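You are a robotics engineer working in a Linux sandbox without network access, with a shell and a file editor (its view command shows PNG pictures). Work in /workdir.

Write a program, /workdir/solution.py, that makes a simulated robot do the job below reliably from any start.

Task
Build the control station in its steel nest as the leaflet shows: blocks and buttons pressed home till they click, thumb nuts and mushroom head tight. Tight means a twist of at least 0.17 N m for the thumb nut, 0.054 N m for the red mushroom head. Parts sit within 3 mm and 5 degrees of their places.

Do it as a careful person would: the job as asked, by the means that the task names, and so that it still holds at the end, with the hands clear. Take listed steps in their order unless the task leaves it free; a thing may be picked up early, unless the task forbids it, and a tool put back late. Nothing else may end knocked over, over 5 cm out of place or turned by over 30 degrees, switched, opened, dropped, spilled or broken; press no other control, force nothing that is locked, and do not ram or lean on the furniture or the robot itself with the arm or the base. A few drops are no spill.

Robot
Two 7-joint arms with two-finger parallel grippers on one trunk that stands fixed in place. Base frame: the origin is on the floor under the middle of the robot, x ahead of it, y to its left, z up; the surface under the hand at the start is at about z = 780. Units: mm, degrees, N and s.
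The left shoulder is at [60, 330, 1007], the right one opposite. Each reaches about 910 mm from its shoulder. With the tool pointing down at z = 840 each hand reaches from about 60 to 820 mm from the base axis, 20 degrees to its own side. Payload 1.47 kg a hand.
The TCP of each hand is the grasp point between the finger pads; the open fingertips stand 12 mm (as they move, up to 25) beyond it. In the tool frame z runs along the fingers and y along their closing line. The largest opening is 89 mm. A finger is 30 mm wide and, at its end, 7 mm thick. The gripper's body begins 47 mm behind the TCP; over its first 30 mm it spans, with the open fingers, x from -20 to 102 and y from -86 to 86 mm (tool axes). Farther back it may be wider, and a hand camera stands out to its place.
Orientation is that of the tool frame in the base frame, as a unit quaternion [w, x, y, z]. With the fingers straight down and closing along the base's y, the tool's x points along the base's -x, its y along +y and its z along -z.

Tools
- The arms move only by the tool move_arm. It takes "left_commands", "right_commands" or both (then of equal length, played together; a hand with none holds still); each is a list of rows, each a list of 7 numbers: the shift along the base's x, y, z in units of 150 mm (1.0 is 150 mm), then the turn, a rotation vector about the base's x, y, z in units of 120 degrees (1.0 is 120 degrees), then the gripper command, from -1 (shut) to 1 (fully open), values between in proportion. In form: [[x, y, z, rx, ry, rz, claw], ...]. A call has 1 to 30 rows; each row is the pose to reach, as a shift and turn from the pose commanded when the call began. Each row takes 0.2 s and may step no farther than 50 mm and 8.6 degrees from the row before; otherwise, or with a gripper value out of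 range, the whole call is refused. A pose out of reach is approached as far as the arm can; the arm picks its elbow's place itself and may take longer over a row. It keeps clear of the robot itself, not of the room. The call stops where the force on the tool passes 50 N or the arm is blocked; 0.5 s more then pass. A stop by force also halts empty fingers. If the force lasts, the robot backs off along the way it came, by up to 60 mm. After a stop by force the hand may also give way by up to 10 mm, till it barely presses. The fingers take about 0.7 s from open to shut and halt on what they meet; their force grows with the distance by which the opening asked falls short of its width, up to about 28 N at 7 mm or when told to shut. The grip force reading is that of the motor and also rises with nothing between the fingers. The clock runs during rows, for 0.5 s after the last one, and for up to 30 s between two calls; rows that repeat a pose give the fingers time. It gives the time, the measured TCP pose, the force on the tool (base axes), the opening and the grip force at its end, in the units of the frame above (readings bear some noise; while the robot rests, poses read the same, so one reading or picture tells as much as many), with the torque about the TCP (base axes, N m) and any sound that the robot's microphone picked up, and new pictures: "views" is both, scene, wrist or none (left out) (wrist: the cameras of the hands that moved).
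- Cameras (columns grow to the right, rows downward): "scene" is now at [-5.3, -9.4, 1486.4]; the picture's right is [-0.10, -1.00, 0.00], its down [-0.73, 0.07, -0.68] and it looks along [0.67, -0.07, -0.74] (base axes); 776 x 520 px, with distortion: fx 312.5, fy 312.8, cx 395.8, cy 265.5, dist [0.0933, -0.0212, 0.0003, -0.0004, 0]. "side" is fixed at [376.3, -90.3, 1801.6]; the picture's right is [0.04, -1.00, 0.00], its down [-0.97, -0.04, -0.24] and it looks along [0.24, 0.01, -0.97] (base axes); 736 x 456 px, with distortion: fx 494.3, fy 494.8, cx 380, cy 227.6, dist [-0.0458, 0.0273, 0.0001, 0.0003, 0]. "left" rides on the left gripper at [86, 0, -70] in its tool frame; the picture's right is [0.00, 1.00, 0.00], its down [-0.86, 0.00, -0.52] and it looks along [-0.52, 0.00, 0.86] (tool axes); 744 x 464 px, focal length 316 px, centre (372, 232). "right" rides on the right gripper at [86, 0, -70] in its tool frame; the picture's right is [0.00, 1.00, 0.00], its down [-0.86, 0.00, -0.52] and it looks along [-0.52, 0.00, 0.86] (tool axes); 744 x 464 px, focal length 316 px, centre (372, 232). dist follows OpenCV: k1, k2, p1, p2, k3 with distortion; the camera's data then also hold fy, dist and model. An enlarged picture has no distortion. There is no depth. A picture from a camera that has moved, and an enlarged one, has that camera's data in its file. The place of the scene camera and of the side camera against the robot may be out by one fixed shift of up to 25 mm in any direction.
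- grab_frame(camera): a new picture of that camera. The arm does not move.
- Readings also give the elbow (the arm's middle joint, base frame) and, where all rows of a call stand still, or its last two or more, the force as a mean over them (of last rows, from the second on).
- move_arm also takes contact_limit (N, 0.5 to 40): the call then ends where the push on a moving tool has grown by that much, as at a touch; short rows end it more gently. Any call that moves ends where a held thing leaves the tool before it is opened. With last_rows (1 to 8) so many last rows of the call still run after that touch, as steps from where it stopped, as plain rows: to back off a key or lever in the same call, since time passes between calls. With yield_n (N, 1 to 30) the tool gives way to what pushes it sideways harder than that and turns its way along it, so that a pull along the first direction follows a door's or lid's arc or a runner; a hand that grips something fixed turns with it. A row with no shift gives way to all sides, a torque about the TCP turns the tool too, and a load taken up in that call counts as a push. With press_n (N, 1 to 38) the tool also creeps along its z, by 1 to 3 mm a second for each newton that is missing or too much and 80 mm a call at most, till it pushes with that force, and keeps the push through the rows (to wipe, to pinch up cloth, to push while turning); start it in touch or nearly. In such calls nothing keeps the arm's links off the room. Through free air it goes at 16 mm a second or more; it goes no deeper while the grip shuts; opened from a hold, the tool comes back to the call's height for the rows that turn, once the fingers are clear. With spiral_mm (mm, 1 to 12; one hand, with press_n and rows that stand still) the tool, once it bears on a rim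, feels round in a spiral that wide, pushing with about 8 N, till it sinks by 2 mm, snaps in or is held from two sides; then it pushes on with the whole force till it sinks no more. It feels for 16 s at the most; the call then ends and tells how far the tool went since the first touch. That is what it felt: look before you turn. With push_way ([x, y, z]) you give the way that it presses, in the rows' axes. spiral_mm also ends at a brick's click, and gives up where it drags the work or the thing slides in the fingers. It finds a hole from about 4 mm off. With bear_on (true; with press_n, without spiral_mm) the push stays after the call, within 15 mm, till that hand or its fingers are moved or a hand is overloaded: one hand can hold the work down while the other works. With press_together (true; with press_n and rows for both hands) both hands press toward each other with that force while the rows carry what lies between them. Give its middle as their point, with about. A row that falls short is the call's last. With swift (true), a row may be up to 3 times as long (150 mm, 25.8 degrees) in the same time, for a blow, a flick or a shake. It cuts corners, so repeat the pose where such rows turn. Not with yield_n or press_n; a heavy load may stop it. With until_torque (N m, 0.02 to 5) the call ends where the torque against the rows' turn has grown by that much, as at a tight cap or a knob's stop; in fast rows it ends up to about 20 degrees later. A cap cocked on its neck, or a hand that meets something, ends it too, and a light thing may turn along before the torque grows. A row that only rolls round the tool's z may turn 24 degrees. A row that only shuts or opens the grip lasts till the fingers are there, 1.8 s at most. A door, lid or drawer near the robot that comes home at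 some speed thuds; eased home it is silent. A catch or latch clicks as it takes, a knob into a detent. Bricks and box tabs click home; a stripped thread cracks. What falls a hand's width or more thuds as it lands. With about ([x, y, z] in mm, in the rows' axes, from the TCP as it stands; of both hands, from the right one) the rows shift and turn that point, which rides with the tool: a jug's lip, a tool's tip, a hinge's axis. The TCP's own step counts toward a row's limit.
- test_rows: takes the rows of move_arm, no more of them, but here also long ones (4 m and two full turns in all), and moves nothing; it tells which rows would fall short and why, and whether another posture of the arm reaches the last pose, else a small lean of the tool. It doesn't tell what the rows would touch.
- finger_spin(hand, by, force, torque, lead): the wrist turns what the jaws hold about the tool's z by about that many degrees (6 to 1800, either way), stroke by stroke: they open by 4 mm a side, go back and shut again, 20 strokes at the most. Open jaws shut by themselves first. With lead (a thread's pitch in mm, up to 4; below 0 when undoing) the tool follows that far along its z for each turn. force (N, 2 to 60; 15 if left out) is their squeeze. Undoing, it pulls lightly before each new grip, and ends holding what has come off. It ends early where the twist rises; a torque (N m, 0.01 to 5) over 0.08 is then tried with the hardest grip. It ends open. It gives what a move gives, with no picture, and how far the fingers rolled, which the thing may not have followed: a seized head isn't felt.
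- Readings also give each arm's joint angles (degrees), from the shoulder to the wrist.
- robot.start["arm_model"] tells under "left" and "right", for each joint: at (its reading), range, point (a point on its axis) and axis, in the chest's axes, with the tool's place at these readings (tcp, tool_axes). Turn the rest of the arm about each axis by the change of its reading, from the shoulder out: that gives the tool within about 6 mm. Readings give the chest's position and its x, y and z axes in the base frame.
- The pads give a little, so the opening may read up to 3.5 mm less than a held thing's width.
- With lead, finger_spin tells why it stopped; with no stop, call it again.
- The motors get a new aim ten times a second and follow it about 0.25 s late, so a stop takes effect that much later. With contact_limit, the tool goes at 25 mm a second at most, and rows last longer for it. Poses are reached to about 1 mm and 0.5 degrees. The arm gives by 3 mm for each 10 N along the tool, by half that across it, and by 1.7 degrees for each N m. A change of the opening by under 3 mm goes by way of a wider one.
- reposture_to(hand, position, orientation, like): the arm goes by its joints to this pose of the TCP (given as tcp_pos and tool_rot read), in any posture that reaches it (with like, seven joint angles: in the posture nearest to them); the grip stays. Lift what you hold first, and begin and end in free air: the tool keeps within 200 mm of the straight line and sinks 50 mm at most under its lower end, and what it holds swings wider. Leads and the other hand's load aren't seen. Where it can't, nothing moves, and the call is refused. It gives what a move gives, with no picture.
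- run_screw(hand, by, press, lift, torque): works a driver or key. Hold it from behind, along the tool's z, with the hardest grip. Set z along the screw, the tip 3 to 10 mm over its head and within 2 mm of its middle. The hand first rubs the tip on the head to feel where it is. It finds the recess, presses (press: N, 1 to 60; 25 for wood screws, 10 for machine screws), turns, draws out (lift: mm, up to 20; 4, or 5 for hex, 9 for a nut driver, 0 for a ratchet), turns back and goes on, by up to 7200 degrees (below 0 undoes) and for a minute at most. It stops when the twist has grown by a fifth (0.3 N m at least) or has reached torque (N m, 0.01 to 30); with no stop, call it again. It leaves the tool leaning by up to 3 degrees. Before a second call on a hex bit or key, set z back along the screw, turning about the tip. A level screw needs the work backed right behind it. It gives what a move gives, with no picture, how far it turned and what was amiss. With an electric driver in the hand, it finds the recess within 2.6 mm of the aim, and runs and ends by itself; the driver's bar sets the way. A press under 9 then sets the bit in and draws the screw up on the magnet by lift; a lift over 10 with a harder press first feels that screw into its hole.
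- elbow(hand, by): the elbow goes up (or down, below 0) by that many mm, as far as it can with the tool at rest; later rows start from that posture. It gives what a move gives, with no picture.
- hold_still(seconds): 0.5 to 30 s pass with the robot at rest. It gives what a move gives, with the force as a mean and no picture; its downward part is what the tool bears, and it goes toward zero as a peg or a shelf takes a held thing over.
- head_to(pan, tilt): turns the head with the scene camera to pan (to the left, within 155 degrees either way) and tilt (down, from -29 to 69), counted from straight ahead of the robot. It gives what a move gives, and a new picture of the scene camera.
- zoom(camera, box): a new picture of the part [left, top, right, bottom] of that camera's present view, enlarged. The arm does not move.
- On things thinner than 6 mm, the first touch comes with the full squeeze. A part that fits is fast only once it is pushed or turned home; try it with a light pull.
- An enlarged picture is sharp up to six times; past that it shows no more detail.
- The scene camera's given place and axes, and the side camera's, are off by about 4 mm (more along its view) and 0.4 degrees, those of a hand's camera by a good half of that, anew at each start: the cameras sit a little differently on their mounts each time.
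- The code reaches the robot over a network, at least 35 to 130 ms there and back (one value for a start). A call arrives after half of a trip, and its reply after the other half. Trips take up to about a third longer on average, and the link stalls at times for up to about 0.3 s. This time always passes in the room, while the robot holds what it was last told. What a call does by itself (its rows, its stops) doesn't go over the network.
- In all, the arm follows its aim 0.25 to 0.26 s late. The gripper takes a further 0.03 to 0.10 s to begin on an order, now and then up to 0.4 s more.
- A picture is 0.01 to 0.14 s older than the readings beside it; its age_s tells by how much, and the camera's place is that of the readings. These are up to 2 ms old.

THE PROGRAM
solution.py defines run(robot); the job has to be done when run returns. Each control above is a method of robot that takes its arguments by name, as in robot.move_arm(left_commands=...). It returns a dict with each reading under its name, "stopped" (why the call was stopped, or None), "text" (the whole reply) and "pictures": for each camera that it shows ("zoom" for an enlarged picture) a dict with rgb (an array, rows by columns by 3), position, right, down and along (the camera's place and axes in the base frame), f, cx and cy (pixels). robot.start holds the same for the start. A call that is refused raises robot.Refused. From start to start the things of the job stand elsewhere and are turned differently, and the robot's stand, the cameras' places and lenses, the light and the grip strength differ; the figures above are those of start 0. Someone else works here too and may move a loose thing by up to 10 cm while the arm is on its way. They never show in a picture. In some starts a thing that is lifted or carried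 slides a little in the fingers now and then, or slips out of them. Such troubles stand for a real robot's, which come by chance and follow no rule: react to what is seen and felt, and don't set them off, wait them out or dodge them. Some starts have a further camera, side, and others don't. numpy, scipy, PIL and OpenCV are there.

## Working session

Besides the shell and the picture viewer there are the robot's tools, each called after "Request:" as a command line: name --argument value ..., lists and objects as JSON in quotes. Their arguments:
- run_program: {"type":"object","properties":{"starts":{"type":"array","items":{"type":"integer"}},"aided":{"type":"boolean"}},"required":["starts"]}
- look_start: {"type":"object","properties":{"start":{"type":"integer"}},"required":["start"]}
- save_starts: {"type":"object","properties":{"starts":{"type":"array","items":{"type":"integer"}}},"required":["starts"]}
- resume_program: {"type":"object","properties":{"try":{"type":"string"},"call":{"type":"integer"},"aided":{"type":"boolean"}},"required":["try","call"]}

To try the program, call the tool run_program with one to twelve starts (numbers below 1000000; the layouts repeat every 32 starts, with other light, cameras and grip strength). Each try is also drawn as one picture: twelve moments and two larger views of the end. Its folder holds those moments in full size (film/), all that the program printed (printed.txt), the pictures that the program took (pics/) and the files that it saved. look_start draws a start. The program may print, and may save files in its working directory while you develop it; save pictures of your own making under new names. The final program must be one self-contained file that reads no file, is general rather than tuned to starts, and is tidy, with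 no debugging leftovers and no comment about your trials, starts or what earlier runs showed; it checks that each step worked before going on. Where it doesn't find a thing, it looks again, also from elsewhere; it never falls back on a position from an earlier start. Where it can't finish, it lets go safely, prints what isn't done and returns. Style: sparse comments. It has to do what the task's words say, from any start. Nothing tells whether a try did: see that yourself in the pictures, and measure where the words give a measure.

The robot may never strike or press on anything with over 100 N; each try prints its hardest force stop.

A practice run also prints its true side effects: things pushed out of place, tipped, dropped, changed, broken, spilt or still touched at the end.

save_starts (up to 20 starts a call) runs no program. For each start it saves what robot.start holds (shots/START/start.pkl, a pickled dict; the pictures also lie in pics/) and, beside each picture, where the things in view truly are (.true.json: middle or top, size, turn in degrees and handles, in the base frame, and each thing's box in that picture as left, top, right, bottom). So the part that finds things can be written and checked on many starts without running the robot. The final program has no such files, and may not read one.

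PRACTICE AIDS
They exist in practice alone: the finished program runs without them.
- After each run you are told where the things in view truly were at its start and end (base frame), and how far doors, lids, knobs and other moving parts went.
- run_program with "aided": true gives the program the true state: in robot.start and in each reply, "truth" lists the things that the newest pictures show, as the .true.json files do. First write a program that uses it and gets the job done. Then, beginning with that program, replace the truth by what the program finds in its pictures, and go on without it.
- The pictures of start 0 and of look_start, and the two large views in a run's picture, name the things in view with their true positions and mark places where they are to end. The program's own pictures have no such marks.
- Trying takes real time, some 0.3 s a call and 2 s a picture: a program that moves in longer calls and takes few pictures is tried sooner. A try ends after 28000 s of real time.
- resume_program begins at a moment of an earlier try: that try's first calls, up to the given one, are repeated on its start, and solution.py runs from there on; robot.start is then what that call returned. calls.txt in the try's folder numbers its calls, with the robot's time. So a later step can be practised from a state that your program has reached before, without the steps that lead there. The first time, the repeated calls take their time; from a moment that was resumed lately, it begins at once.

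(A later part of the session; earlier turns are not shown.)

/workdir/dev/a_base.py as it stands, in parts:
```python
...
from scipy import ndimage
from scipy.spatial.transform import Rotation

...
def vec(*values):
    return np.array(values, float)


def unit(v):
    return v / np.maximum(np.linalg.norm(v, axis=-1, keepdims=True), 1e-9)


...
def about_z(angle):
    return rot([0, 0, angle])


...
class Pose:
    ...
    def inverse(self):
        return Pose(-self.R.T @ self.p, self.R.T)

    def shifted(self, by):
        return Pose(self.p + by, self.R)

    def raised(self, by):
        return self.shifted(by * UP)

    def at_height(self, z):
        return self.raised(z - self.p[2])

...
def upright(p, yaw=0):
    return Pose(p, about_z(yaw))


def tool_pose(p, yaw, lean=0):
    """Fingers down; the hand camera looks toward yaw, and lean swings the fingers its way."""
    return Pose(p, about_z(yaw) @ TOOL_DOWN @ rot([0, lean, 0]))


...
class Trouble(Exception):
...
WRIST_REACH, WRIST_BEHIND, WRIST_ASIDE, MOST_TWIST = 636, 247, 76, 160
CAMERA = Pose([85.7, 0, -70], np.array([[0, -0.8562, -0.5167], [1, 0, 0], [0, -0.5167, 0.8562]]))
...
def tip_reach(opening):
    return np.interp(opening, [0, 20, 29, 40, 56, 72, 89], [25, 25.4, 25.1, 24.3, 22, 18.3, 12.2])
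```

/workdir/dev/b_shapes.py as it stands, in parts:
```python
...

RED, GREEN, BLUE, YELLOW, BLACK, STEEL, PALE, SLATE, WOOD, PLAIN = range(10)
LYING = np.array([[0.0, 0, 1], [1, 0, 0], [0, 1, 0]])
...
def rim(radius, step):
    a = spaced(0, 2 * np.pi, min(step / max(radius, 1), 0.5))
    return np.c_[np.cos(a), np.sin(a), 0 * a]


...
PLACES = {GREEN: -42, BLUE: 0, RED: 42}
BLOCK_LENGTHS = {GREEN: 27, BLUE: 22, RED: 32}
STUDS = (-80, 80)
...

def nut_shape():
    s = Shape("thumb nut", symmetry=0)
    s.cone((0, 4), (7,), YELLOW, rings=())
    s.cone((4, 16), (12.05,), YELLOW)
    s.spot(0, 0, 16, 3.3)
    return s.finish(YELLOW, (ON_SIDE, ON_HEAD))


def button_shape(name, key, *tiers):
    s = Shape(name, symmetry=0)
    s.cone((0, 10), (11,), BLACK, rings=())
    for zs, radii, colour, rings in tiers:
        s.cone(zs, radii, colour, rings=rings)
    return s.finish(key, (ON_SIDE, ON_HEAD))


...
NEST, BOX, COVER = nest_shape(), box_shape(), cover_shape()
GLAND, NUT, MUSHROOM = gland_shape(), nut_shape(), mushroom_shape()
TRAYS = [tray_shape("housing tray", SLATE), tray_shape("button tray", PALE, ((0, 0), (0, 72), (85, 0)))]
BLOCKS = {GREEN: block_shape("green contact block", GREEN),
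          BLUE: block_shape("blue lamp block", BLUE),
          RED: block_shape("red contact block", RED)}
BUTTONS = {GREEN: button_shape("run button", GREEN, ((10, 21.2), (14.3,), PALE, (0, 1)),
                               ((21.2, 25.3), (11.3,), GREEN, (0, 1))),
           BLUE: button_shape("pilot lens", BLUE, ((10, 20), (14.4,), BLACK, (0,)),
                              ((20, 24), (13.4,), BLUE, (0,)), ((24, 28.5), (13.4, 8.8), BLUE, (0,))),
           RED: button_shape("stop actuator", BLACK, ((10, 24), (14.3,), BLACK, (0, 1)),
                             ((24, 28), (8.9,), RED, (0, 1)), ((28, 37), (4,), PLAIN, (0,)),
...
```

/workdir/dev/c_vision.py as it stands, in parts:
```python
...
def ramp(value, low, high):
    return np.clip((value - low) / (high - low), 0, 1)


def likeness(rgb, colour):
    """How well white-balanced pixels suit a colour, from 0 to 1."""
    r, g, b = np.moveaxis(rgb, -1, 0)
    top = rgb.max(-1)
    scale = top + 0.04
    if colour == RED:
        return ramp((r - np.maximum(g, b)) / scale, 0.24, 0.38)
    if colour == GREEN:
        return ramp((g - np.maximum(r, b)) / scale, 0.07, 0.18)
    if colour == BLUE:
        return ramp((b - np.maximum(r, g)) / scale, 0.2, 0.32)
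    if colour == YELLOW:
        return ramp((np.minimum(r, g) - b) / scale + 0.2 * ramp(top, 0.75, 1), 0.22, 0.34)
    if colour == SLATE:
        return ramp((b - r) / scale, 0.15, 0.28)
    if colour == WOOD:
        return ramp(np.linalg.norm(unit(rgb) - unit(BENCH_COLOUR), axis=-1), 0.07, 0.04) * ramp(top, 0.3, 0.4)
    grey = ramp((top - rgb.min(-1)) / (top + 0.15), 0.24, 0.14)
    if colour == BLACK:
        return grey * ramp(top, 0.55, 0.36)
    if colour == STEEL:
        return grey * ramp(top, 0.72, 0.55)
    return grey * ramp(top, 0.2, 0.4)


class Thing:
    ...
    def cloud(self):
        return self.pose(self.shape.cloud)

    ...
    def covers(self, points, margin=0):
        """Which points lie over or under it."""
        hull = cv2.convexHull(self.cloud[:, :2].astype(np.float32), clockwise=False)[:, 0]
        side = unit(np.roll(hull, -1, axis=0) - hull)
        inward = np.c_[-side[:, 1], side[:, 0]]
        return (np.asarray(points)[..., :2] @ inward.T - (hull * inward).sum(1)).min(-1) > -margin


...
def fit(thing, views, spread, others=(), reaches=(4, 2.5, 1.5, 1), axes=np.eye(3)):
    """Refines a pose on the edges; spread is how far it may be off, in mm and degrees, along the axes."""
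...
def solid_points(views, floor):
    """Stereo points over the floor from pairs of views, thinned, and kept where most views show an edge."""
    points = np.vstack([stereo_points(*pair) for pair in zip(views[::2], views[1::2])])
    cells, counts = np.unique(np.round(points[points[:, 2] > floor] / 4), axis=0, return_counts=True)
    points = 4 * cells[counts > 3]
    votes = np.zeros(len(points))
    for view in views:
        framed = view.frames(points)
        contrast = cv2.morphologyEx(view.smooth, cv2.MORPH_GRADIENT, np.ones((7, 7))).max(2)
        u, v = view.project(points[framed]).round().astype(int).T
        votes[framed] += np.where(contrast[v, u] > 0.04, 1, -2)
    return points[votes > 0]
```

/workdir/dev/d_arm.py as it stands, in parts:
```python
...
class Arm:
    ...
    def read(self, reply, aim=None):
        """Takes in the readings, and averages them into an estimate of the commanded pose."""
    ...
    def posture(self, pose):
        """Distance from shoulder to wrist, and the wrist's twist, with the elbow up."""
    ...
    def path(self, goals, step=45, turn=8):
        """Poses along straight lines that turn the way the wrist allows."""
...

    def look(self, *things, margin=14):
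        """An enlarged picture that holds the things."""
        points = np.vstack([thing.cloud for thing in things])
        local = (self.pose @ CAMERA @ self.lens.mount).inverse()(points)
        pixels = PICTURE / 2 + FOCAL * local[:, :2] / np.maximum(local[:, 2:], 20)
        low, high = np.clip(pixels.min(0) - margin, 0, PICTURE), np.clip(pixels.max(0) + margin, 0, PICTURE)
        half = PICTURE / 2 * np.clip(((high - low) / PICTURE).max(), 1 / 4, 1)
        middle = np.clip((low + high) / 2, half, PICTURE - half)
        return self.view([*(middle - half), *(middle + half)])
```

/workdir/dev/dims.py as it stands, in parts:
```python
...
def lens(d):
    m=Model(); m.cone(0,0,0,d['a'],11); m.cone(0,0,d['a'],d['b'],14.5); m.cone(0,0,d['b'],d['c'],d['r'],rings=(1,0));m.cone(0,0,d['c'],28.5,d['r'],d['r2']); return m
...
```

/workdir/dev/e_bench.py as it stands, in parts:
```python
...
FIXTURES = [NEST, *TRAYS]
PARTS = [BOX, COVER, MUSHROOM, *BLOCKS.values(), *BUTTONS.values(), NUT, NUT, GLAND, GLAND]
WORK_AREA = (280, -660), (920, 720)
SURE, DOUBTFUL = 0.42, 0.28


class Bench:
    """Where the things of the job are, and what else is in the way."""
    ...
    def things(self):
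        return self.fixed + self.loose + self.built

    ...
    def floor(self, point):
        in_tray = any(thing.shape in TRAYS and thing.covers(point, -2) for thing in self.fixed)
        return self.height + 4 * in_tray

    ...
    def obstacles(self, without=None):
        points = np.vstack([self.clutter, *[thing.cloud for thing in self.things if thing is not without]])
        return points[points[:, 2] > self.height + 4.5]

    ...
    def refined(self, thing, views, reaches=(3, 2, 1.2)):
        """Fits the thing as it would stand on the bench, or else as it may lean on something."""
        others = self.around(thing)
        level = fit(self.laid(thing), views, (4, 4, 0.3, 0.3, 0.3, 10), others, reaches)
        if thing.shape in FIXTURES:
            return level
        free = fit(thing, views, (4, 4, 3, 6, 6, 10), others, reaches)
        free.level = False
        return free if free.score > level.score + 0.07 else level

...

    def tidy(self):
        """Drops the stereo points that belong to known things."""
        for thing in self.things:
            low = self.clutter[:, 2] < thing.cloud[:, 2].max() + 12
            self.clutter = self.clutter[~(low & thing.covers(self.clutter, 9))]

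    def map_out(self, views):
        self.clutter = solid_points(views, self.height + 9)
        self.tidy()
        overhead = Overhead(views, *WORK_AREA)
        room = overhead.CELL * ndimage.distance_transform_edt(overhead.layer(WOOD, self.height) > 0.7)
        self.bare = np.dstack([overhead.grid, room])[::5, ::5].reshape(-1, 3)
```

View /tmp/m.png

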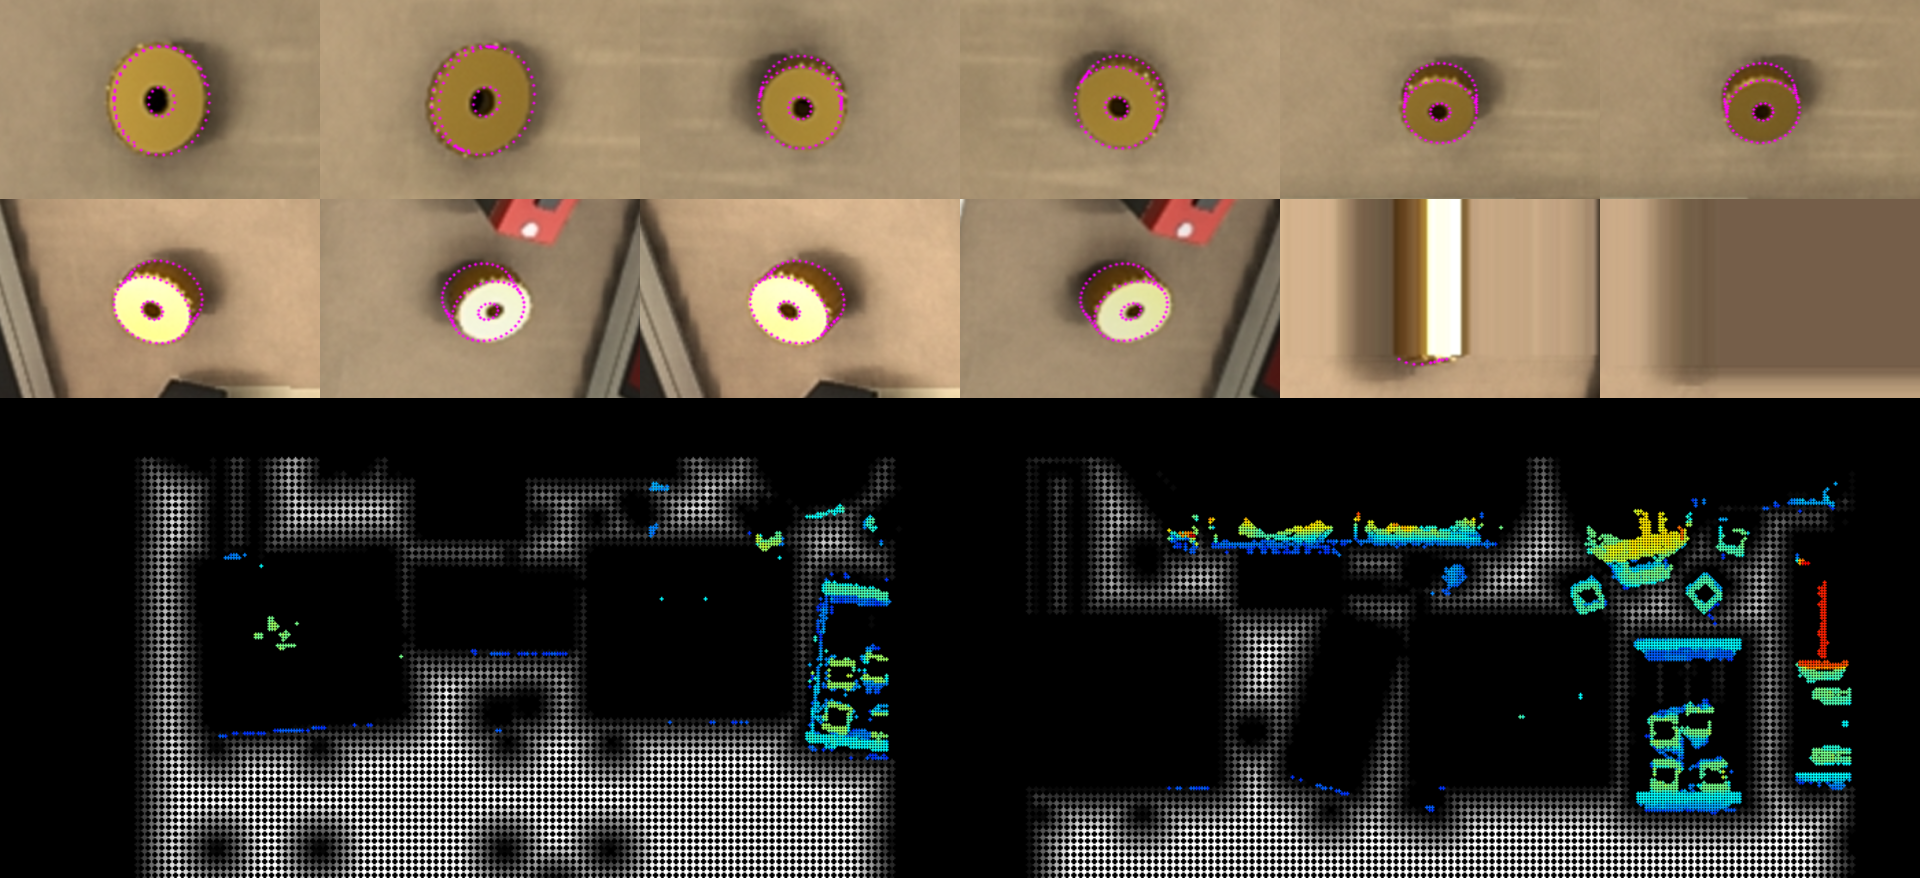

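```bash
cd /workdir; grep -l finger_spin runs/*/calls.txt; for r in 006_start15 007_start15 008_start15 009_start15; do echo $r; grep -n -B1 -A1 finger_spin runs/$r/calls.txt | cut -c1-250 | head -20; grep -i "rolled" runs/$r/printed.txt | cut -c1-400; done; sed -n 60,140p runs/012_start11/printed.txt | cut -c1-190 | tail -45
```

```text
runs/008_start15/calls.txt
runs/009_start15/calls.txt
006_start15
007_start15
008_start15
206-206 278.0 s move_arm
207:207 296.1 s finger_spin
208-208 296.1 s grab_frame
209:209 311.4 s finger_spin
210-210 311.4 s grab_frame
211:211 313.5 s finger_spin
212-212 313.6 s grab_frame
213:213 315.7 s finger_spin
214-214 315.7 s grab_frame
spin t 296.1 [570.5 156.9 882.4] yaw -149.7 z [-0.011 -0.005] F [-0.1, 0.2, 1.4] T [0.0, 0.0, -0.01] w 0.2 22.1 ['fingers rolled: 60.0', 'strokes: 1', 'stopped: the grip shut on nothing']
spin t 311.4 [570.4 157.5 883.4] yaw -157.7 z [-0.01  0.  ] F [0.7, -0.1, -0.6] T [0.01, 0.01, -0.01] w 0.2 22.8 ['fingers rolled: 1.0', 'strokes: 1', 'stopped: the grip shut on nothing']
spin t 313.5 [570.4 157.4 883.4] yaw -157.7 z [-0.01  0.  ] F [-0.1, 0.0, 0.7] T [0.01, 0.02, -0.02] w 0.2 23.1 ['fingers rolled: 0.0', 'strokes: 0', 'stopped: the jaws are shut, and hold nothing']
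spin t 315.7 [570.4 157.4 883.4] yaw -157.7 z [-0.01  0.  ] F [0.7, 0.5, 0.2] T [0.01, 0.01, -0.02] w 0.2 22.1 ['fingers rolled: 0.0', 'strokes: 0', 'stopped: the jaws are shut, and hold nothing']
009_start15
213-213 284.0 s move_arm
214:214 320.8 s finger_spin
215-215 320.9 s grab_frame
216:216 350.0 s finger_spin
217-217 350.0 s grab_frame
218:218 386.6 s finger_spin
219-219 386.6 s grab_frame
220:220 424.4 s finger_spin
221-221 424.5 s grab_frame
222:222 449.8 s finger_spin
223-223 449.9 s grab_frame
spin t 320.8 [563.4 159.6 881.4] yaw 150.5 z [-0.004 -0.001] F [-0.6, -0.7, 0.8] T [0.02, 0.01, 0.02] w 36.1 0.0 ['fingers rolled: 480.0', 'strokes: 4']
spin t 350.0 [563.8 159.  880.7] yaw 30.3 z [-0.012 -0.008] F [-0.4, -0.8, 0.3] T [0.0, 0.01, -0.01] w 37.2 0.0 ['fingers rolled: 480.0', 'strokes: 4']
spin t 386.6 [564.3 160.1 880. ] yaw 90.4 z [-0.018 -0.004] F [-0.5, 0.4, -0.2] T [0.0, 0.03, 0.02] w 37.2 0.0 ['fingers rolled: 480.0', 'strokes: 4']
spin t 424.4 [564.1 160.6 878.5] yaw 150.0 z [-0.018 -0.014] F [-0.9, -0.3, 0.2] T [0.0, 0.01, -0.02] w 36.1 0.0 ['fingers rolled: 480.0', 'strokes: 5']
spin t 449.8 [563.8 161.5 878.4] yaw 121.9 z [-0.025 -0.025] F [0.1, 0.4, 0.7] T [0.02, -0.02, -0.01] w 36.6 0.0 ['fingers rolled: 256.0', 'strokes: 4', 'stopped: the twist at the wrist rose to the torque asked for']
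roll 280 dj -280 dt 3.0 t 139.7 [579.8 372.  861.3] yaw -0.9 z [-0.004 -0.004] F [-0.5, 0.1, 0.4] T [-0.02, -0.01, -0.04] w 0.3 17.4 
[('stop actuator', [586.0, 374.0, 815.0], 78.0, 0, [796.0, 834.0]), ('red mushroom head', [563.0, 332.0, 817.0], 75.0, 0, [806.0, 828.0])]
roll -280 dj 280 dt 3.0 t 144.2 [580.8 371.5 861.1] yaw -80.9 z [ 0.002 -0.001] F [0.6, -0.3, -0.3] T [0.02, 0.01, 0.02] w 48.0 0.0 
shut t 145.8 [580.5 371.5 859.6] yaw -81.1 z [ 0.004 -0.001] F [0.1, -0.8, -0.5] T [0.04, -0.02, 0.0] w 0.0 18.4 
roll 280 dj -280 dt 3.0 t 148.8 [580.9 372.3 860.5] yaw -1.3 z [ 0.004 -0.008] F [-0.6, 0.2, -0.9] T [0.02, 0.0, -0.03] w 0.0 18.8 
[('stop actuator', [586.0, 374.0, 815.0], 78.0, 0, [796.0, 834.0]), ('red mushroom head', [563.0, 332.0, 817.0], 75.0, 0, [806.0, 828.0])]
roll -280 dj 280 dt 3.0 t 153.4 [580.  372.8 859.1] yaw -80.6 z [ 0.008 -0.006] F [0.1, -0.5, -0.8] T [0.02, 0.02, -0.01] w 47.7 0.1 
shut t 155.0 [580.1 372.7 860.4] yaw -80.7 z [ 0.008 -0.006] F [-0.4, -0.5, 0.9] T [-0.01, -0.03, -0.01] w 0.0 19.1 
roll 280 dj -280 dt 3.0 t 158.0 [580.8 372.8 859.6] yaw -1.3 z [ 0.014 -0.01 ] F [-0.4, -1.1, 0.2] T [0.0, -0.01, 0.01] w 0.0 19.4 
[('stop actuator', [586.0, 374.0, 815.0], 78.0, 0, [796.0, 834.0]), ('red mushroom head', [563.0, 332.0, 817.0], 75.0, 0, [806.0, 828.0])]
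roll -280 dj 281 dt 3.0 t 162.5 [580.1 370.7 859.2] yaw -80.2 z [ 0.013 -0.003] F [0.7, -0.4, 0.0] T [0.0, 0.0, -0.01] w 47.9 0.0 
shut t 164.3 [580.2 371.  859.2] yaw -80.3 z [ 0.013 -0.003] F [0.1, 0.8, 0.2] T [0.01, 0.03, -0.02] w 0.0 19.7 
roll 280 dj -280 dt 3.0 t 167.3 [580.3 372.4 858.5] yaw -0.8 z [ 0.014 -0.004] F [-0.1, -0.3, 0.3] T [0.02, 0.03, 0.0] w 0.0 19.5 
[('stop actuator', [584.0, 373.0, 815.0], 77.0, 0, [796.0, 834.0]), ('red mushroom head', [561.0, 332.0, 817.0], 75.0, 0, [806.0, 828.0])]
roll -280 dj 280 dt 3.1 t 171.9 [580.1 371.7 858.8] yaw -80.7 z [ 0.017 -0.001] F [-1.1, 0.5, 0.6] T [0.01, 0.01, -0.02] w 47.6 0.1 
shut t 173.5 [580.4 371.9 858.6] yaw -80.8 z [0.018 0.   ] F [-0.3, 0.4, 2.0] T [0.05, -0.03, 0.02] w 0.0 18.3 
roll 280 dj -18 dt 1.1 t 174.6 [580.6 371.3 858.7] yaw -99.2 z [ 0.015 -0.003] F [-0.2, -0.1, 0.5] T [0.01, 0.04, -0.04] w 0.0 19.5 ['stopped in row 3 (left hand): the held thing left the to
[('stop actuator', [580.0, 385.0, 815.0], 76.0, 0, [796.0, 834.0]), ('red mushroom head', [556.0, 345.0, 817.0], 73.0, 0, [806.0, 828.0])]
roll 2 dj -2 dt 0.8 t 176.9 [579.9 372.1 858.5] yaw -100.7 z [ 0.018 -0.003] F [-0.2, 0.4, -1.2] T [0.01, 0.01, 0.04] w 47.3 0.0 
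shut t 178.5 [579.9 372.1 858.7] yaw -100.7 z [ 0.018 -0.003] F [0.5, 0.3, 0.2] T [0.05, 0.01, -0.01] w 0.0 19.2 
roll 5 dj -5 dt 0.8 t 179.3 [579.8 372.  858.7] yaw -105.8 z [ 0.015 -0.004] F [-0.6, -0.4, -0.2] T [0.01, 0.0, 0.04] w 0.0 19.5 
roll 5 dj -5 dt 0.8 t 180.1 [579.9 371.8 858.7] yaw -110.8 z [0.013 0.002] F [1.2, -0.4, -0.2] T [0.0, 0.01, 0.02] w 0.0 19.4 
roll 5 dj -5 dt 0.8 t 180.9 [580.4 372.  858.6] yaw -115.9 z [ 0.014 -0.   ] F [0.3, -0.3, 0.5] T [-0.02, 0.02, -0.01] w 0.0 19.7 
roll 5 dj -5 dt 0.8 t 181.7 [580.5 371.9 858.7] yaw -120.8 z [ 0.014 -0.001] F [-0.1, -0.7, -0.3] T [0.02, 0.03, 0.02] w 0.0 19.2 
roll 5 dj -5 dt 0.8 t 182.5 [580.6 371.9 858.8] yaw -126.0 z [ 0.014 -0.002] F [-0.1, -0.7, -1.1] T [0.02, -0.02, 0.03] w 0.0 18.8 
roll 5 dj -5 dt 0.8 t 183.3 [580.6 371.8 858.9] yaw -131.0 z [ 0.014 -0.002] F [0.1, 0.5, -0.5] T [0.0, 0.04, 0.0] w 0.0 19.3 
roll 5 dj -5 dt 0.8 t 184.1 [580.4 371.9 859. ] yaw -135.9 z [ 0.015 -0.005] F [0.3, 0.2, -0.3] T [0.02, 0.0, -0.01] w 0.0 19.9 
roll 5 dj -5 dt 0.8 t 184.9 [580.6 372.  859. ] yaw -140.6 z [ 0.015 -0.005] F [-0.5, -0.4, 0.6] T [0.0, -0.02, -0.02] w 0.0 19.3 
roll 5 dj -5 dt 0.8 t 185.7 [580.6 372.  859. ] yaw -145.6 z [ 0.013 -0.009] F [-0.4, -0.4, 0.1] T [0.0, 0.03, -0.01] w 0.0 19.0 
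roll 5 dj -5 dt 0.8 t 186.5 [580.4 371.9 858.7] yaw -150.7 z [ 0.017 -0.002] F [-0.5, -0.2, -1.1] T [-0.01, 0.02, 0.0] w 0.0 19.5 
roll 5 dj -5 dt 0.8 t 187.3 [580.2 373.  858.6] yaw -155.9 z [ 0.017 -0.003] F [0.7, -0.8, -0.8] T [0.01, 0.0, -0.01] w 0.0 19.7 
roll 5 dj -5 dt 0.8 t 188.1 [580.3 371.5 858.3] yaw -160.7 z [ 0.017 -0.003] F [0.6, 0.2, 0.0] T [0.0, -0.02, 0.03] w 0.0 18.8 
roll 5 dj -5 dt 0.8 t 188.9 [580.2 372.5 858.6] yaw -165.9 z [ 0.015 -0.004] F [-0.1, 0.6, 1.0] T [-0.01, 0.02, -0.01] w 0.0 18.9 
roll 5 dj -5 dt 0.8 t 189.7 [580.5 371.1 858.4] yaw -170.6 z [ 0.015 -0.007] F [0.3, 0.2, 0.1] T [-0.01, 0.01, -0.01] w 0.0 19.0 
roll 5 dj -5 dt 0.8 t 190.5 [581.  371.7 858.2] yaw -175.8 z [ 0.014 -0.001] F [-0.3, 0.5, 0.2] T [-0.05, -0.02, 0.0] w 0.0 20.1 
roll 5 dj -5 dt 0.8 t 191.3 [580.8 371.4 858.1] yaw 179.2 z [ 0.014 -0.004] F [-0.1, -0.2, 0.4] T [0.03, 0.03, -0.01] w 0.0 19.5 
roll 5 dj -5 dt 0.8 t 192.1 [580.9 371.  858.3] yaw 174.3 z [ 0.014 -0.005] F [0.4, 0.0, 0.6] T [0.02, 0.0, -0.02] w 0.0 19.6 
roll 5 dj -5 dt 0.8 t 192.9 [580.8 371.1 858.3] yaw 169.2 z [ 0.014 -0.005] F [0.2, -0.3, 1.1] T [0.01, -0.03, 0.01] w 0.0 19.2 
roll 5 dj -5 dt 0.8 t 193.7 [580.9 371.2 858.3] yaw 164.3 z [ 0.02  -0.005] F [1.0, 0.4, -0.9] T [-0.01, -0.02, 0.01] w 0.0 18.7 
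roll 5 dj -5 dt 0.8 t 194.5 [581.  371.2 858.2] yaw 159.3 z [ 0.019 -0.008] F [0.3, 0.3, -0.5] T [-0.03, 0.01, -0.02] w 0.0 19.6 
roll 5 dj -5 dt 0.8 t 195.3 [580.7 371.8 857.9] yaw 154.5 z [ 0.018 -0.002] F [0.0, -0.3, 0.0] T [0.01, 0.0, 0.0] w 0.0 19.4 
roll 5 dj -6 dt 0.8 t 196.1 [580.6 372.3 858.1] yaw 149.0 z [ 0.017 -0.007] F [-0.4, 0.1, 0.3] T [-0.04, -0.01, 0.02] w 0.0 18.8 
roll 5 dj -5 dt 0.8 t 196.9 [580.7 372.1 858.2] yaw 144.3 z [ 0.017 -0.007] F [0.0, 0.2, 0.7] T [-0.02, -0.02, -0.02] w 0.0 19.1 
roll 5 dj -5 dt 0.8 t 197.7 [580.6 371.8 858.1] yaw 139.3 z [ 0.016 -0.008] F [-0.4, -0.6, 0.3] T [0.05, -0.02, -0.03] w 0.0 19.0 
[('station cover', [582.0, 427.0, 795.0], -90.0, 0, [784.0, 806.0]), ('stop actuator', [581.0, 385.0, 815.0], 78.0, 0, [796.0, 834.0]), ('red mushroom head', [559.0, 343.0, 817.0], 75.0, 0, 
```

```bash
cd /workdir; python3 - <<'E'
s=open('/workdir/dev/c_vision.py').read()
s=s.replace('''    if colour == SLATE:
''','''    if colour == BRASS:
        return np.maximum(likeness(rgb, YELLOW), 0.7 * ramp(np.minimum(r, g), 0.8, 0.95))
    if colour == SLATE:
''')
s=s.replace('''    return points[votes > 0]
''','''    points = points[votes > 0]
    return points[KDTree(points).query_ball_point(points, 9, return_length=True) > 5]
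''')
open('/workdir/dev/c_vision.py','w').write(s)
s=open('/workdir/dev/a_base.py').read()
s=s.replace("from scipy.spatial.transform import Rotation","from scipy.spatial import KDTree\nfrom scipy.spatial.transform import Rotation")
open('/workdir/dev/a_base.py','w').write(s)
s=open('/workdir/dev/b_shapes.py').read()
s=s.replace("YELLOW, BLACK, STEEL, PALE, SLATE, WOOD, PLAIN = range(10)","YELLOW, BRASS, BLACK, STEEL, PALE, SLATE, WOOD, PLAIN = range(11)")
a=s.index("def nut_shape"); b=s.index("def button_shape")
s=s[:a]+s[a:b].replace("YELLOW","BRASS")+s[b:]
open('/workdir/dev/b_shapes.py','w').write(s)
s=open('/workdir/dev/e_bench.py').read()
old=s[s.index("    def tidy("):s.index("    def map_out(")]
new='''    def tidy(self):
        """Drops the stereo points that belong to known things."""
        for thing in self.things:
            low = self.clutter[:, 2] < thing.cloud[:, 2].max() + (9 if thing.shape in TRAYS else 50)
            self.clutter = self.clutter[~(low & thing.covers(self.clutter, 13 if thing in self.fixed else 8))]

'''
s=s.replace(old,new)
s=s.replace('''        if thing.shape in FIXTURES:
            return level
''','''        if thing.shape in TRAYS:
            slips = [Thing(thing.shape, level.pose @ Pose([x, y, 0])) for x, y in 2.6 * rim(1, np.pi / 2, 4)[:, :2]]
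            level = max([level] + [fit(t, views, (2, 2, 0.3, 0.3, 0.3, 1), others, (1.5, 1)) for t in slips],
                        key=lambda t: t.score)
        if thing.shape in FIXTURES:
            return level
''').replace("for x, y in 2.6 * rim(1, np.pi / 2, 4)[:, :2]]","for x, y in RIM_WIDTHS]")
s=s.replace("SURE, DOUBTFUL = 0.42, 0.28\n","SURE, DOUBTFUL = 0.42, 0.28\nRIM_WIDTHS = (2.6, 0), (-2.6, 0), (0, 2.6), (0, -2.6)\n")
open('/workdir/dev/e_bench.py','w').write(s)
s=open('/workdir/dev/d_arm.py').read()
s=s.replace('''    def look(self, *things, margin=14):
        """An enlarged picture that holds the things."""
        points = np.vstack([thing.cloud for thing in things])
        local = (self.pose @ CAMERA @ self.lens.mount).inverse()(points)
''','''    def look(self, *clouds, margin=14):
        """An enlarged picture that holds these points."""
        local = (self.pose @ CAMERA @ self.lens.mount).inverse()(np.vstack(clouds))
''')
open('/workdir/dev/d_arm.py','w').write(s)
E
cat > dev/f_plan.py <<'E'


# ---------------------------------------------------------------- grips and paths

HOVER = 55


class Grip:
    """A way to hold a shape: the tool's pose in the shape's frame, with the pads' ends at a height over its foot."""

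    def __init__(self, width, turn, aside, height, lean, play, cost):
        self.width, self.opening, self.cost = width, width + play, cost
        self.coaxial = aside == 0 and lean == 0
        self.pose = tool_pose([aside, 0, height], turn, lean) @ Pose([0, 0, -tip_reach(width)])
        if turn % 180:
            self.pose = self.pose.shifted(about_z(turn) @ [aside, 0, 0] - [aside, 0, 0])


def grips(width, turns, asides, heights, leans=(0, 12, 22), plays=(12, 7), cost=0):
    """All combinations; the earlier a choice is listed, the better."""
    return [Grip(width, turn, aside, height, lean, play,
                 cost + abs(aside - asides[0]) / np.ptp(asides) * 2 + heights.index(height) + abs(lean) / 8 + k / 2)
            for turn, aside, height, lean, (k, play) in product(turns, asides, heights, leans, enumerate(plays))]


GRIPS = {BOX: grips(56, (0, 180), (0, -20, 20, -40, 40), (13, 18), plays=(16, 8)),
         COVER: grips(56, (0, 180), (0, -20, 20, -40, 40), (6, 12), plays=(16, 8)),
         GLAND: grips(20, (0, 180), (9, 12, 0), (6, 11.5, 15)),
         NUT: grips(24, (0,), (0, -7, 7), (5, 8, 11.5), (0, 12, 22, 30)),
         MUSHROOM: grips(40, (0,), (0, -7, 7), (7, 11.5), (0, 12, 22, 30)),
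         **{shape: grips(29, (0,), (0, -8, 8), (12.5, 15.5, 9), (0, 12, 22, 30)) for shape in BUTTONS.values()},
         **{shape: grips(20, (90,), (0, -6, 6, -12, 12), (16, 21, 25), (0, 12, 22, 30))
            + grips(BLOCK_LENGTHS[colour], (0,), (0, -8, 8), (16, 21, 25), (0, 12, 22, 30), cost=1)
            for colour, shape in BLOCKS.items()}}


def spins(shape):
    count = shape.symmetry or 24
    return [Pose(R=about_z(360 * k / count)) for k in range(count)]


def hand_boxes(opening, width):
    """Low and high corners, in the tool frame, of one side of the hand as it closes from opening to width."""
    tip, half = tip_reach(width), opening / 2
    boxes = vec((-15, 15, width / 2, half + 8, tip), (-8, 8, width / 2, half + 14, tip - 10),
                (-14, 14, 0, half + 16, tip - 38), (-14, 14, 0, half + 52, tip - 55),
                (-28, 28, 0, 56 + opening / 3, -45), (0, 103, 0, 22, -55), (-55, 55, 0, 60, -77))
    return np.c_[boxes[:, [0, 2]], np.full(len(boxes), -250)], boxes[:, [1, 3, 4]]


def gap(points, low, high):
    outside = np.maximum(np.maximum(low - points[:, None], points[:, None] - high), 0)
    return np.sqrt((outside ** 2).sum(-1).min(initial=1e4))


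class Room:
    """The obstacles as they are now, but for one thing."""

    def __init__(self, bench, without=None):
        self.bench, self.points = bench, bench.obstacles(without)
        self.tree = KDTree(self.points[:, :2])

    def near(self, pose, radius):
        return self.points[self.tree.query_ball_point(pose.p[:2], radius)]

    def for_hand(self, tool, opening, width):
        low, high = hand_boxes(opening, width)
        lowest = tool.p[2] + np.minimum(low * tool.R[2], high * tool.R[2])[:, ::2].sum(1).min()
        lowest -= high[0, 1] * abs(tool.R[2, 1])
        points = self.near(tool, 135 - 150 * min(tool.R[2, 2], 0) ** 2 + 150)
        local = tool.inverse()(points[points[:, 2] > lowest - 15])
        local[:, 1] = abs(local[:, 1])
        local = local[(local[:, 1] < high[:, 1].max() + 15) & (local[:, 0] > -70) & (local[:, 0] < 118)]
        return min(gap(local, low, high), lowest - self.bench.floor(tool.p))

    def for_load(self, shape, pose):
        points = self.near(Pose(pose(shape.middle)), shape.radius + 20)
        return gap(pose.inverse()(points), shape.low, shape.high)

    def cost(self, arm, tool, grip):
        """How awkward it is to have the hand here, and to come here from above."""
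        strain = max(arm.strain(tool), arm.strain(tool.raised(HOVER)))
        if strain == np.inf:
            return strain
        room = self.for_hand(tool, grip.opening, grip.width)
        if room > 0.8 and tool.R[2, 2] > -0.99:
            room = min(room, *[self.for_hand(tool.raised(z), grip.opening, grip.width) for z in (15, 35)])
        return strain + abs(arm.posture(tool)[1]) / 400 + (max(0, 7 / room - 1) if room > 0.8 else np.inf)


class Site:
    """A pose of a shape, with the best turn of each grip there."""

    def __init__(self, room, shape, pose):
        self.room, self.shape, self.pose, self.known = room, shape, pose, {}

    def best(self, arm, grip):
        if (arm, grip) not in self.known:
            costs = [(self.room.cost(arm, self.pose @ spin @ grip.pose, grip), spin) for spin in spins(self.shape)]
            self.known[arm, grip] = min(costs, key=lambda entry: entry[0])
        return self.known[arm, grip]


class Transfer:
    def __init__(self, cost, arm, grip, source, goal):
        self.cost, self.arm, self.grip = cost, arm, grip
        self.pick_spin, self.goal_spin = source.best(arm, grip)[1], goal.best(arm, grip)[1]
        self.goal = goal.pose @ self.goal_spin


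def best_transfer(arms, source, goal, limit=np.inf):
    found = None
    for grip in sorted(GRIPS[source.shape], key=lambda grip: grip.cost):
        for arm in arms:
            cost = grip.cost
            for site in (source, goal):
                cost += site.best(arm, grip)[0] if cost < limit else 0
            if cost < limit:
                found, limit = Transfer(cost, arm, grip, source, goal), cost
    return found


def free_spots(room, shape, near):
    """Upright poses on bare bench, the handiest first."""
    bare = room.bench.bare
    bare = bare[bare[:, 2] > min(shape.radius, 40) + 6]
    spare = np.minimum(bare[:, 2] + 15, room.tree.query(bare[:, :2])[0]) - min(shape.radius, 40)
    merit = np.linalg.norm(bare[:, :2] - near[:2], axis=1) - 6 * spare.clip(max=50) + 2 * (400 - bare[:, 0]).clip(0)
    chosen = []
    for x, y, _ in bare[spare > 15][np.argsort(merit[spare > 15])]:
        if all(np.hypot(x - a, y - b) > 55 for a, b in chosen):
            chosen.append((x, y))
            for yaw in (90, 0, 45, 135, 270, 180) if shape.symmetry else (0,):
                pose = upright([x, y, room.bench.height], yaw)
                if room.for_load(shape, pose) > 12:
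                    yield pose


def route(arm, room, goal):
    """Way points to the goal, as low as keeps the hand and its load clear."""
    start, load, width = arm.aim, arm.held, min(arm.claw, arm.width)
    opening = arm.width if load else max(arm.claw, arm.width)

    def clearance(tool):
        hand = room.for_hand(tool, opening, width)
        return min(hand, room.for_load(load.shape, tool @ load.pose)) if load else hand

    def drawn_in(pose):
        out = (pose.p - arm.shoulder) * [1, 1, 0]
        return pose.shifted(-unit(out) * np.clip(np.linalg.norm(out) - 520, 0, 160))

    least = room.bench.height + 44 + (-(start @ load.pose)(load.shape.corners)[:, 2].min() + start.p[2] if load else 26)
    options = []
    for z in max(least, min(start.p[2], goal.p[2])) + vec(0, 15, 30, 50, 75, 110, 160):
        first, last = start.at_height(max(z, start.p[2])), goal.at_height(max(z, goal.p[2]))
        for ways in ([first, last], [first, drawn_in(first), drawn_in(last), last]):
            poses = arm.path(ways, 20, 10)[len(arm.path(ways[:1], 20, 10)):]
            if all(arm.posture(pose)[0] < max(WRIST_REACH, arm.posture(start)[0]) + 4 for pose in poses):
                options.append((min(map(clearance, poses)), ways + [goal]))
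                if options[-1][0] > 12:
                    return options[-1][1]
    if not options or max(option[0] for option in options) < 2:
        raise Trouble("there is no clear way")
    return max(options, key=lambda option: option[0])[1]
E
cat > /tmp/t8.py <<'E'
import sys; sys.path.insert(0,'/workdir/dev')
from lib import *
class R: 
    start=pickle.load(open('/workdir/shots/0/start.pkl','rb'))
arms=[Arm(R,'left'),Arm(R,'right')]
SH={s.name:s for s in FIXTURES+PARTS}
def steps():
    return [(BOX,Pose([0,0,10]))]+[(BLOCKS[c],Pose([x,0,14])) for c,x in PLACES.items()]+[(GLAND,upright([104.5,0,20])),(GLAND,upright([-104.5,0,20],180)),(COVER,Pose([0,0,40]))]+[(NUT,Pose([x,0,68])) for x in STUDS]+[(BUTTONS[c],Pose([x,0,52])) for c,x in PLACES.items()]+[(MUSHROOM,Pose([42,0,84]))]
def desc(t): 
    g=t.grip; return '%s c%.1f(g%.1f) w%d op%d p%s lean %.0f'%(t.arm.name,t.cost,g.cost,g.width,g.opening,(g.pose@Pose([0,0,tip_reach(g.width)])).p.round(1),180-g.pose.tilt)
for f in sorted(glob.glob('/tmp/bench_*.pkl')):
    th,C,bare,H=pickle.load(open(f,'rb')); B=Bench(); B.height,B.clutter,B.bare=H,C,bare
    for n,p,Rm in th: (B.fixed if SH[n] in FIXTURES else B.loose).append(Thing(SH[n],Pose(p,Rm)))
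    B.tidy(); B.clutter=B.clutter[KDTree(B.clutter).query_ball_point(B.clutter,9,return_length=True)>5]
    nest=[t for t in B.fixed if t.shape is NEST][0]; print(f,nest.pose.p,round(nest.pose.yaw))
    for shape,off in steps():
        t0=time.time(); part=[t for t in B.loose if t.shape is shape]
        if not part: continue
        part=part[0]; room=Room(B,part); src=Site(room,shape,part.pose); goal=Site(room,shape,nest.pose@off)
        t=best_transfer(arms,src,goal,12); s=desc(t) if t else 'none'
        if not t:
            for k,spot in enumerate(free_spots(room,shape,(part.pose.p+goal.pose.p)/2)):
                mid=Site(room,shape,spot); a=best_transfer(arms,mid,goal,12); b=a and best_transfer(arms,src,mid,20)
                if b: s='RELAY %d %s: %s / %s'%(k,spot.p,desc(b),desc(a)); break
                if k>20: break
        print('  %-20s'%shape.name,part.pose.p.round(),s,'%.1fs'%(time.time()-t0))
        B.loose.remove(part); part.pose=goal.pose; B.built.append(part)
E
python3 /tmp/t8.py
```

```text
/tmp/bench_010_start3.pkl [575.51 132.81 780.23] -94
  box                  [519. 434. 784.] left c0.8(g0.0) w56 op72 p[ 0.  0. 13.] lean 0 0.1s
  green contact block  [516. -45. 784.] left c0.9(g0.5) w20 op27 p[ 0.  0. 16.] lean 0 0.1s
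  blue lamp block      [ 464. -263.  784.] right c3.8(g2.5) w20 op27 p[-0. -6. 16.] lean 12 1.9s
  red contact block    [478.  47. 780.] left c1.3(g0.5) w20 op27 p[ 0.  0. 16.] lean 0 0.5s
  gland                [641. 300. 784.] left c3.5(g2.5) w20 op32 p[12.  0. 15.] lean 0 0.3s
  gland                [413. 425. 780.] left c1.0(g0.5) w20 op32 p[12.  0.  6.] lean 0 0.0s
  cover                [719. 201. 780.] none 2.2s
  thumb nut            [447. 190. 780.] left c0.5(g0.0) w24 op36 p[0. 0. 5.] lean 0 0.4s
  thumb nut            [ 732. -105.  780.] right c3.0(g2.5) w24 op36 p[0. 0. 8.] lean 12 2.0s
  run button           [ 664. -109.  784.] left c4.7(g2.5) w29 op41 p[ 0.   0.  15.5] lean 12 13.8s
  pilot lens           [716.  -7. 780.] right c5.8(g2.5) w29 op41 p[ 0.   0.  15.5] lean 12 20.6s
  stop actuator        [ 608. -176.  784.] right c2.8(g1.0) w29 op41 p[ 0.   0.  15.5] lean 0 4.9s
  mushroom head        [ 494. -168.  784.] left c0.1(g0.0) w40 op52 p[0. 0. 7.] lean 0 0.4s
/tmp/bench_011_start0.pkl [690.45 -20.21 779.21] -91
  box                  [578. 257. 783.] left c6.3(g3.5) w56 op72 p[-40.   0.  18.] lean 12 1.7s
  green contact block  [ 624. -319.  783.] right c3.9(g2.0) w20 op27 p[ 0.  0. 16.] lean 12 1.2s
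  blue lamp block      [ 736. -413.  783.] right c4.4(g2.0) w20 op27 p[ 0.  0. 16.] lean 12 1.4s
  red contact block    [ 692. -241.  783.] right c2.7(g2.0) w20 op27 p[ 0.  0. 16.] lean 12 1.0s
  gland                [734. 328. 783.] RELAY 6 [570.    50.   779.16]: left c4.6(g2.0) w20 op32 p[ 9.  0. 15.] lean 0 / right c1.1(g0.5) w20 op32 p[12.  0.  6.] lean 0 1.3s
  gland                [543. -26. 779.] left c3.4(g1.0) w20 op27 p[12.  0.  6.] lean 0 1.2s
  cover                [668. 263. 783.] left c6.4(g4.8) w56 op72 p[-40.   0.  12.] lean 22 1.5s
  thumb nut            [554. -71. 779.] left c3.0(g2.5) w24 op36 p[0. 0. 8.] lean 12 8.2s
  thumb nut            [ 680. -181.  783.] right c3.3(g1.0) w24 op36 p[7. 0. 5.] lean 0 4.9s
  run button           [ 563. -416.  783.] right c7.0(g3.5) w29 op41 p[ 8.   0.  15.5] lean 12 8.6s
  pilot lens           [ 832. -235.  779.] RELAY 0 [ 790.   -110.    779.16]: right c6.4(g3.8) w29 op41 p[ 0.   0.  15.5] lean 22 / right c9.0(g3.5) w29 op41 p[ 8.   0.  15.5] lean 12 11.3s
  stop actuator        [ 749. -211.  783.] right c4.6(g2.5) w29 op41 p[ 0.   0.  15.5] lean 12 9.0s
  mushroom head        [ 731. -359.  783.] right c2.6(g2.5) w40 op52 p[ 0.   0.  11.5] lean 12 2.4s
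/tmp/bench_011_start1.pkl [572.38  28.6  779.84] -88
  box                  [490. 314. 783.] left c1.3(g0.5) w56 op64 p[ 0.  0. 13.] lean 0 0.2s
  green contact block  [468. -44. 780.] right c1.0(g0.5) w20 op27 p[ 0.  0. 16.] lean 0 0.3s
  blue lamp block      [ 536. -375.  784.] right c1.7(g0.5) w20 op27 p[ 0.  0. 16.] lean 0 0.3s
  red contact block    [748. -41. 780.] right c4.5(g3.2) w20 op27 p[ 0.  0. 16.] lean 22 1.2s
  gland                [562. 438. 784.] left c5.8(g2.5) w20 op27 p[ 9.  0. 15.] lean 0 0.4s
  gland                [725. 200. 780.] left c3.8(g0.5) w20 op32 p[12.  0.  6.] lean 0 0.4s
  cover                [580. 314. 784.] left c0.7(g0.0) w56 op72 p[0. 0. 6.] lean 0 0.1s
  thumb nut            [473.  10. 780.] left c0.4(g0.0) w24 op36 p[0. 0. 5.] lean 0 0.6s
  thumb nut            [ 730. -190.  780.] right c2.7(g0.0) w24 op36 p[0. 0. 5.] lean 0 2.5s
  run button           [ 512. -202.  784.] right c1.6(g1.0) w29 op41 p[ 0.   0.  15.5] lean 0 2.8s
  pilot lens           [ 696. -133.  780.] right c2.3(g1.0) w29 op41 p[ 0.   0.  15.5] lean 0 2.0s
  stop actuator        [ 655. -277.  784.] right c1.6(g1.0) w29 op41 p[ 0.   0.  15.5] lean 0 1.5s
  mushroom head        [ 622. -374.  784.] right c1.3(g0.0) w40 op52 p[0. 0. 7.] lean 0 0.6s
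/tmp/bench_011_start11.pkl [434.18 126.17 779.78] 66
  box                  [490. 414. 783.] left c1.3(g0.5) w56 op64 p[ 0.  0. 13.] lean 0 0.2s
  green contact block  [ 509. -109.  784.] left c1.0(g0.5) w20 op27 p[ 0.  0. 16.] lean 0 0.2s
  blue lamp block      [641. -90. 784.] right c1.2(g0.5) w20 op27 p[ 0.  0. 16.] lean 0 0.2s
  red contact block    [660.  95. 780.] left c1.1(g0.5) w20 op27 p[ 0.  0. 16.] lean 0 0.2s
  gland                [653. 407. 784.] left c3.2(g2.5) w20 op32 p[12.  0. 15.] lean 0 0.3s
  gland                [744.  40. 780.] left c11.3(g5.2) w20 op32 p[12.  0. 15.] lean 22 0.5s
  cover                [580. 414. 783.] left c0.8(g0.0) w56 op72 p[0. 0. 6.] lean 0 0.1s
  thumb nut            [601. 220. 779.] left c0.4(g0.0) w24 op36 p[0. 0. 5.] lean 0 0.2s
  thumb nut            [648. 151. 779.] left c0.4(g0.0) w24 op36 p[0. 0. 5.] lean 0 0.2s
  run button           [ 558. -240.  783.] right c1.3(g1.0) w29 op41 p[ 0.   0.  15.5] lean 0 1.3s
  pilot lens           [663.  35. 780.] left c2.5(g1.0) w29 op41 p[ 0.   0.  15.5] lean 0 7.0s
  stop actuator        [585.  58. 780.] right c1.3(g1.0) w29 op41 p[ 0.   0.  15.5] lean 0 3.0s
  mushroom head        [ 465. -185.  784.] right c0.2(g0.0) w40 op52 p[0. 0. 7.] lean 0 0.5s
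/tmp/bench_011_start14.pkl [563.48 129.19 779.8 ] -90
  box                  [490. 415. 783.] left c1.3(g0.5) w56 op64 p[ 0.  0. 13.] lean 0 0.2s
  green contact block  [ 414. -123.  780.] left c1.8(g1.5) w20 op27 p[ 0.  0. 21.] lean 0 0.4s
  blue lamp block      [ 571. -121.  784.] left c2.6(g2.0) w20 op27 p[ 0.  0. 16.] lean 12 1.7s
  red contact block    [ 484. -107.  784.] left c1.2(g0.5) w20 op27 p[ 0.  0. 16.] lean 0 0.3s
  gland                [429. 239. 780.] left c1.0(g0.5) w20 op32 p[12.  0.  6.] lean 0 0.1s
  gland                [649. 422. 784.] left c1.3(g0.5) w20 op32 p[12.  0.  6.] lean 0 0.1s
  cover                [580. 415. 784.] left c0.8(g0.0) w56 op72 p[0. 0. 6.] lean 0 0.1s
  thumb nut            [461.  95. 780.] left c0.4(g0.0) w24 op36 p[0. 0. 5.] lean 0 0.5s
  thumb nut            [665. 214. 780.] left c0.5(g0.0) w24 op36 p[0. 0. 5.] lean 0 0.3s
  run button           [ 617. -223.  784.] right c4.8(g2.5) w29 op41 p[ 0.   0.  15.5] lean 12 11.3s
  pilot lens           [646. 122. 780.] left c1.4(g1.0) w29 op41 p[ 0.   0.  15.5] lean 0 2.5s
  stop actuator        [696. 138. 780.] left c1.8(g1.0) w29 op41 p[ 0.   0.  15.5] lean 0 3.2s
  mushroom head        [ 656. -153.  784.] right c2.9(g2.0) w40 op52 p[ 7.   0.  11.5] lean 0 2.6s
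/tmp/bench_011_start5.pkl [650.63 -29.72 780.42] -89
  box                  [524. 261. 784.] left c3.5(g1.5) w56 op64 p[-40.   0.  13.] lean 0 1.2s
  green contact block  [540.   7. 780.] left c2.4(g0.5) w20 op27 p[ 0.  0. 16.] lean 0 1.8s
  blue lamp block      [ 567. -416.  784.] right c1.9(g0.5) w20 op27 p[ 0.  0. 16.] lean 0 0.4s
  red contact block    [ 649. -220.  784.] right c1.3(g0.5) w20 op27 p[ 0.  0. 16.] lean 0 0.3s
  gland                [686. 159. 784.] RELAY 0 [470.    30.   780.25]: left c2.7(g2.0) w20 op32 p[ 9.  0. 15.] lean 0 / right c1.1(g0.5) w20 op32 p[12.  0.  6.] lean 0 1.3s
  gland                [786. 257. 780.] left c8.6(g3.0) w20 op32 p[12.   0.  11.5] lean 12 0.9s
  cover                [614. 268. 784.] left c3.4(g1.0) w56 op72 p[-40.   0.   6.] lean 0 1.0s
  thumb nut            [515. -80. 780.] left c1.1(g0.0) w24 op36 p[0. 0. 5.] lean 0 1.6s
  thumb nut            [ 475. -316.  780.] right c1.5(g1.0) w24 op36 p[7. 0. 5.] lean 0 0.8s
  run button           [ 515. -427.  784.] right c4.7(g2.5) w29 op41 p[ 0.   0.  15.5] lean 12 10.1s
  pilot lens           [783. -93. 780.] right c8.8(g3.5) w29 op41 p[ 8.   0.  15.5] lean 12 14.1s
  stop actuator        [ 772. -240.  780.] right c4.6(g2.5) w29 op41 p[ 0.   0.  15.5] lean 12 7.7s
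  mushroom head        [ 708. -279.  784.] right c2.4(g2.0) w40 op52 p[ 7.   0.  11.5] lean 0 1.6s
/tmp/bench_011_start8.pkl [556.26 142.95 779.62] -16
  box                  [491. 465. 783.] left c1.2(g0.5) w56 op64 p[ 0.  0. 13.] lean 0 0.1s
  green contact block  [427.  26. 780.] left c2.1(g1.5) w20 op27 p[ 0.  0. 21.] lean 0 1.0s
  blue lamp block      [607. -43. 784.] left c1.8(g0.5) w20 op27 p[ 0.  0. 16.] lean 0 0.8s
  red contact block    [743.  33. 780.] right c8.7(g5.2) w20 op27 p[ 0.  0. 21.] lean 30 2.7s
  gland                [650. 525. 784.] left c3.3(g2.5) w20 op32 p[12.  0. 15.] lean 0 0.4s
  gland                [765. 428. 780.] RELAY 0 [630.   250.   779.69]: left c3.0(g2.5) w20 op32 p[ 9.   0.  11.5] lean 12 / left c1.0(g0.5) w20 op32 p[12.  0.  6.] lean 0 0.6s
  cover                [580. 465. 784.] left c0.6(g0.0) w56 op72 p[0. 0. 6.] lean 0 0.1s
  thumb nut            [517. 277. 780.] left c0.4(g0.0) w24 op36 p[0. 0. 5.] lean 0 0.3s
  run button           [ 539. -222.  784.] right c3.2(g1.0) w29 op41 p[ 0.   0.  15.5] lean 0 5.4s
  pilot lens           [ 558. -105.  784.] left c1.6(g1.0) w29 op41 p[ 0.   0.  15.5] lean 0 3.4s
  stop actuator        [659. -84. 784.] right c5.1(g2.5) w29 op41 p[ 0.   0.  15.5] lean 12 10.5s
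  mushroom head        [490. -30. 784.] left c0.0(g0.0) w40 op52 p[0. 0. 7.] lean 0 0.3s
```

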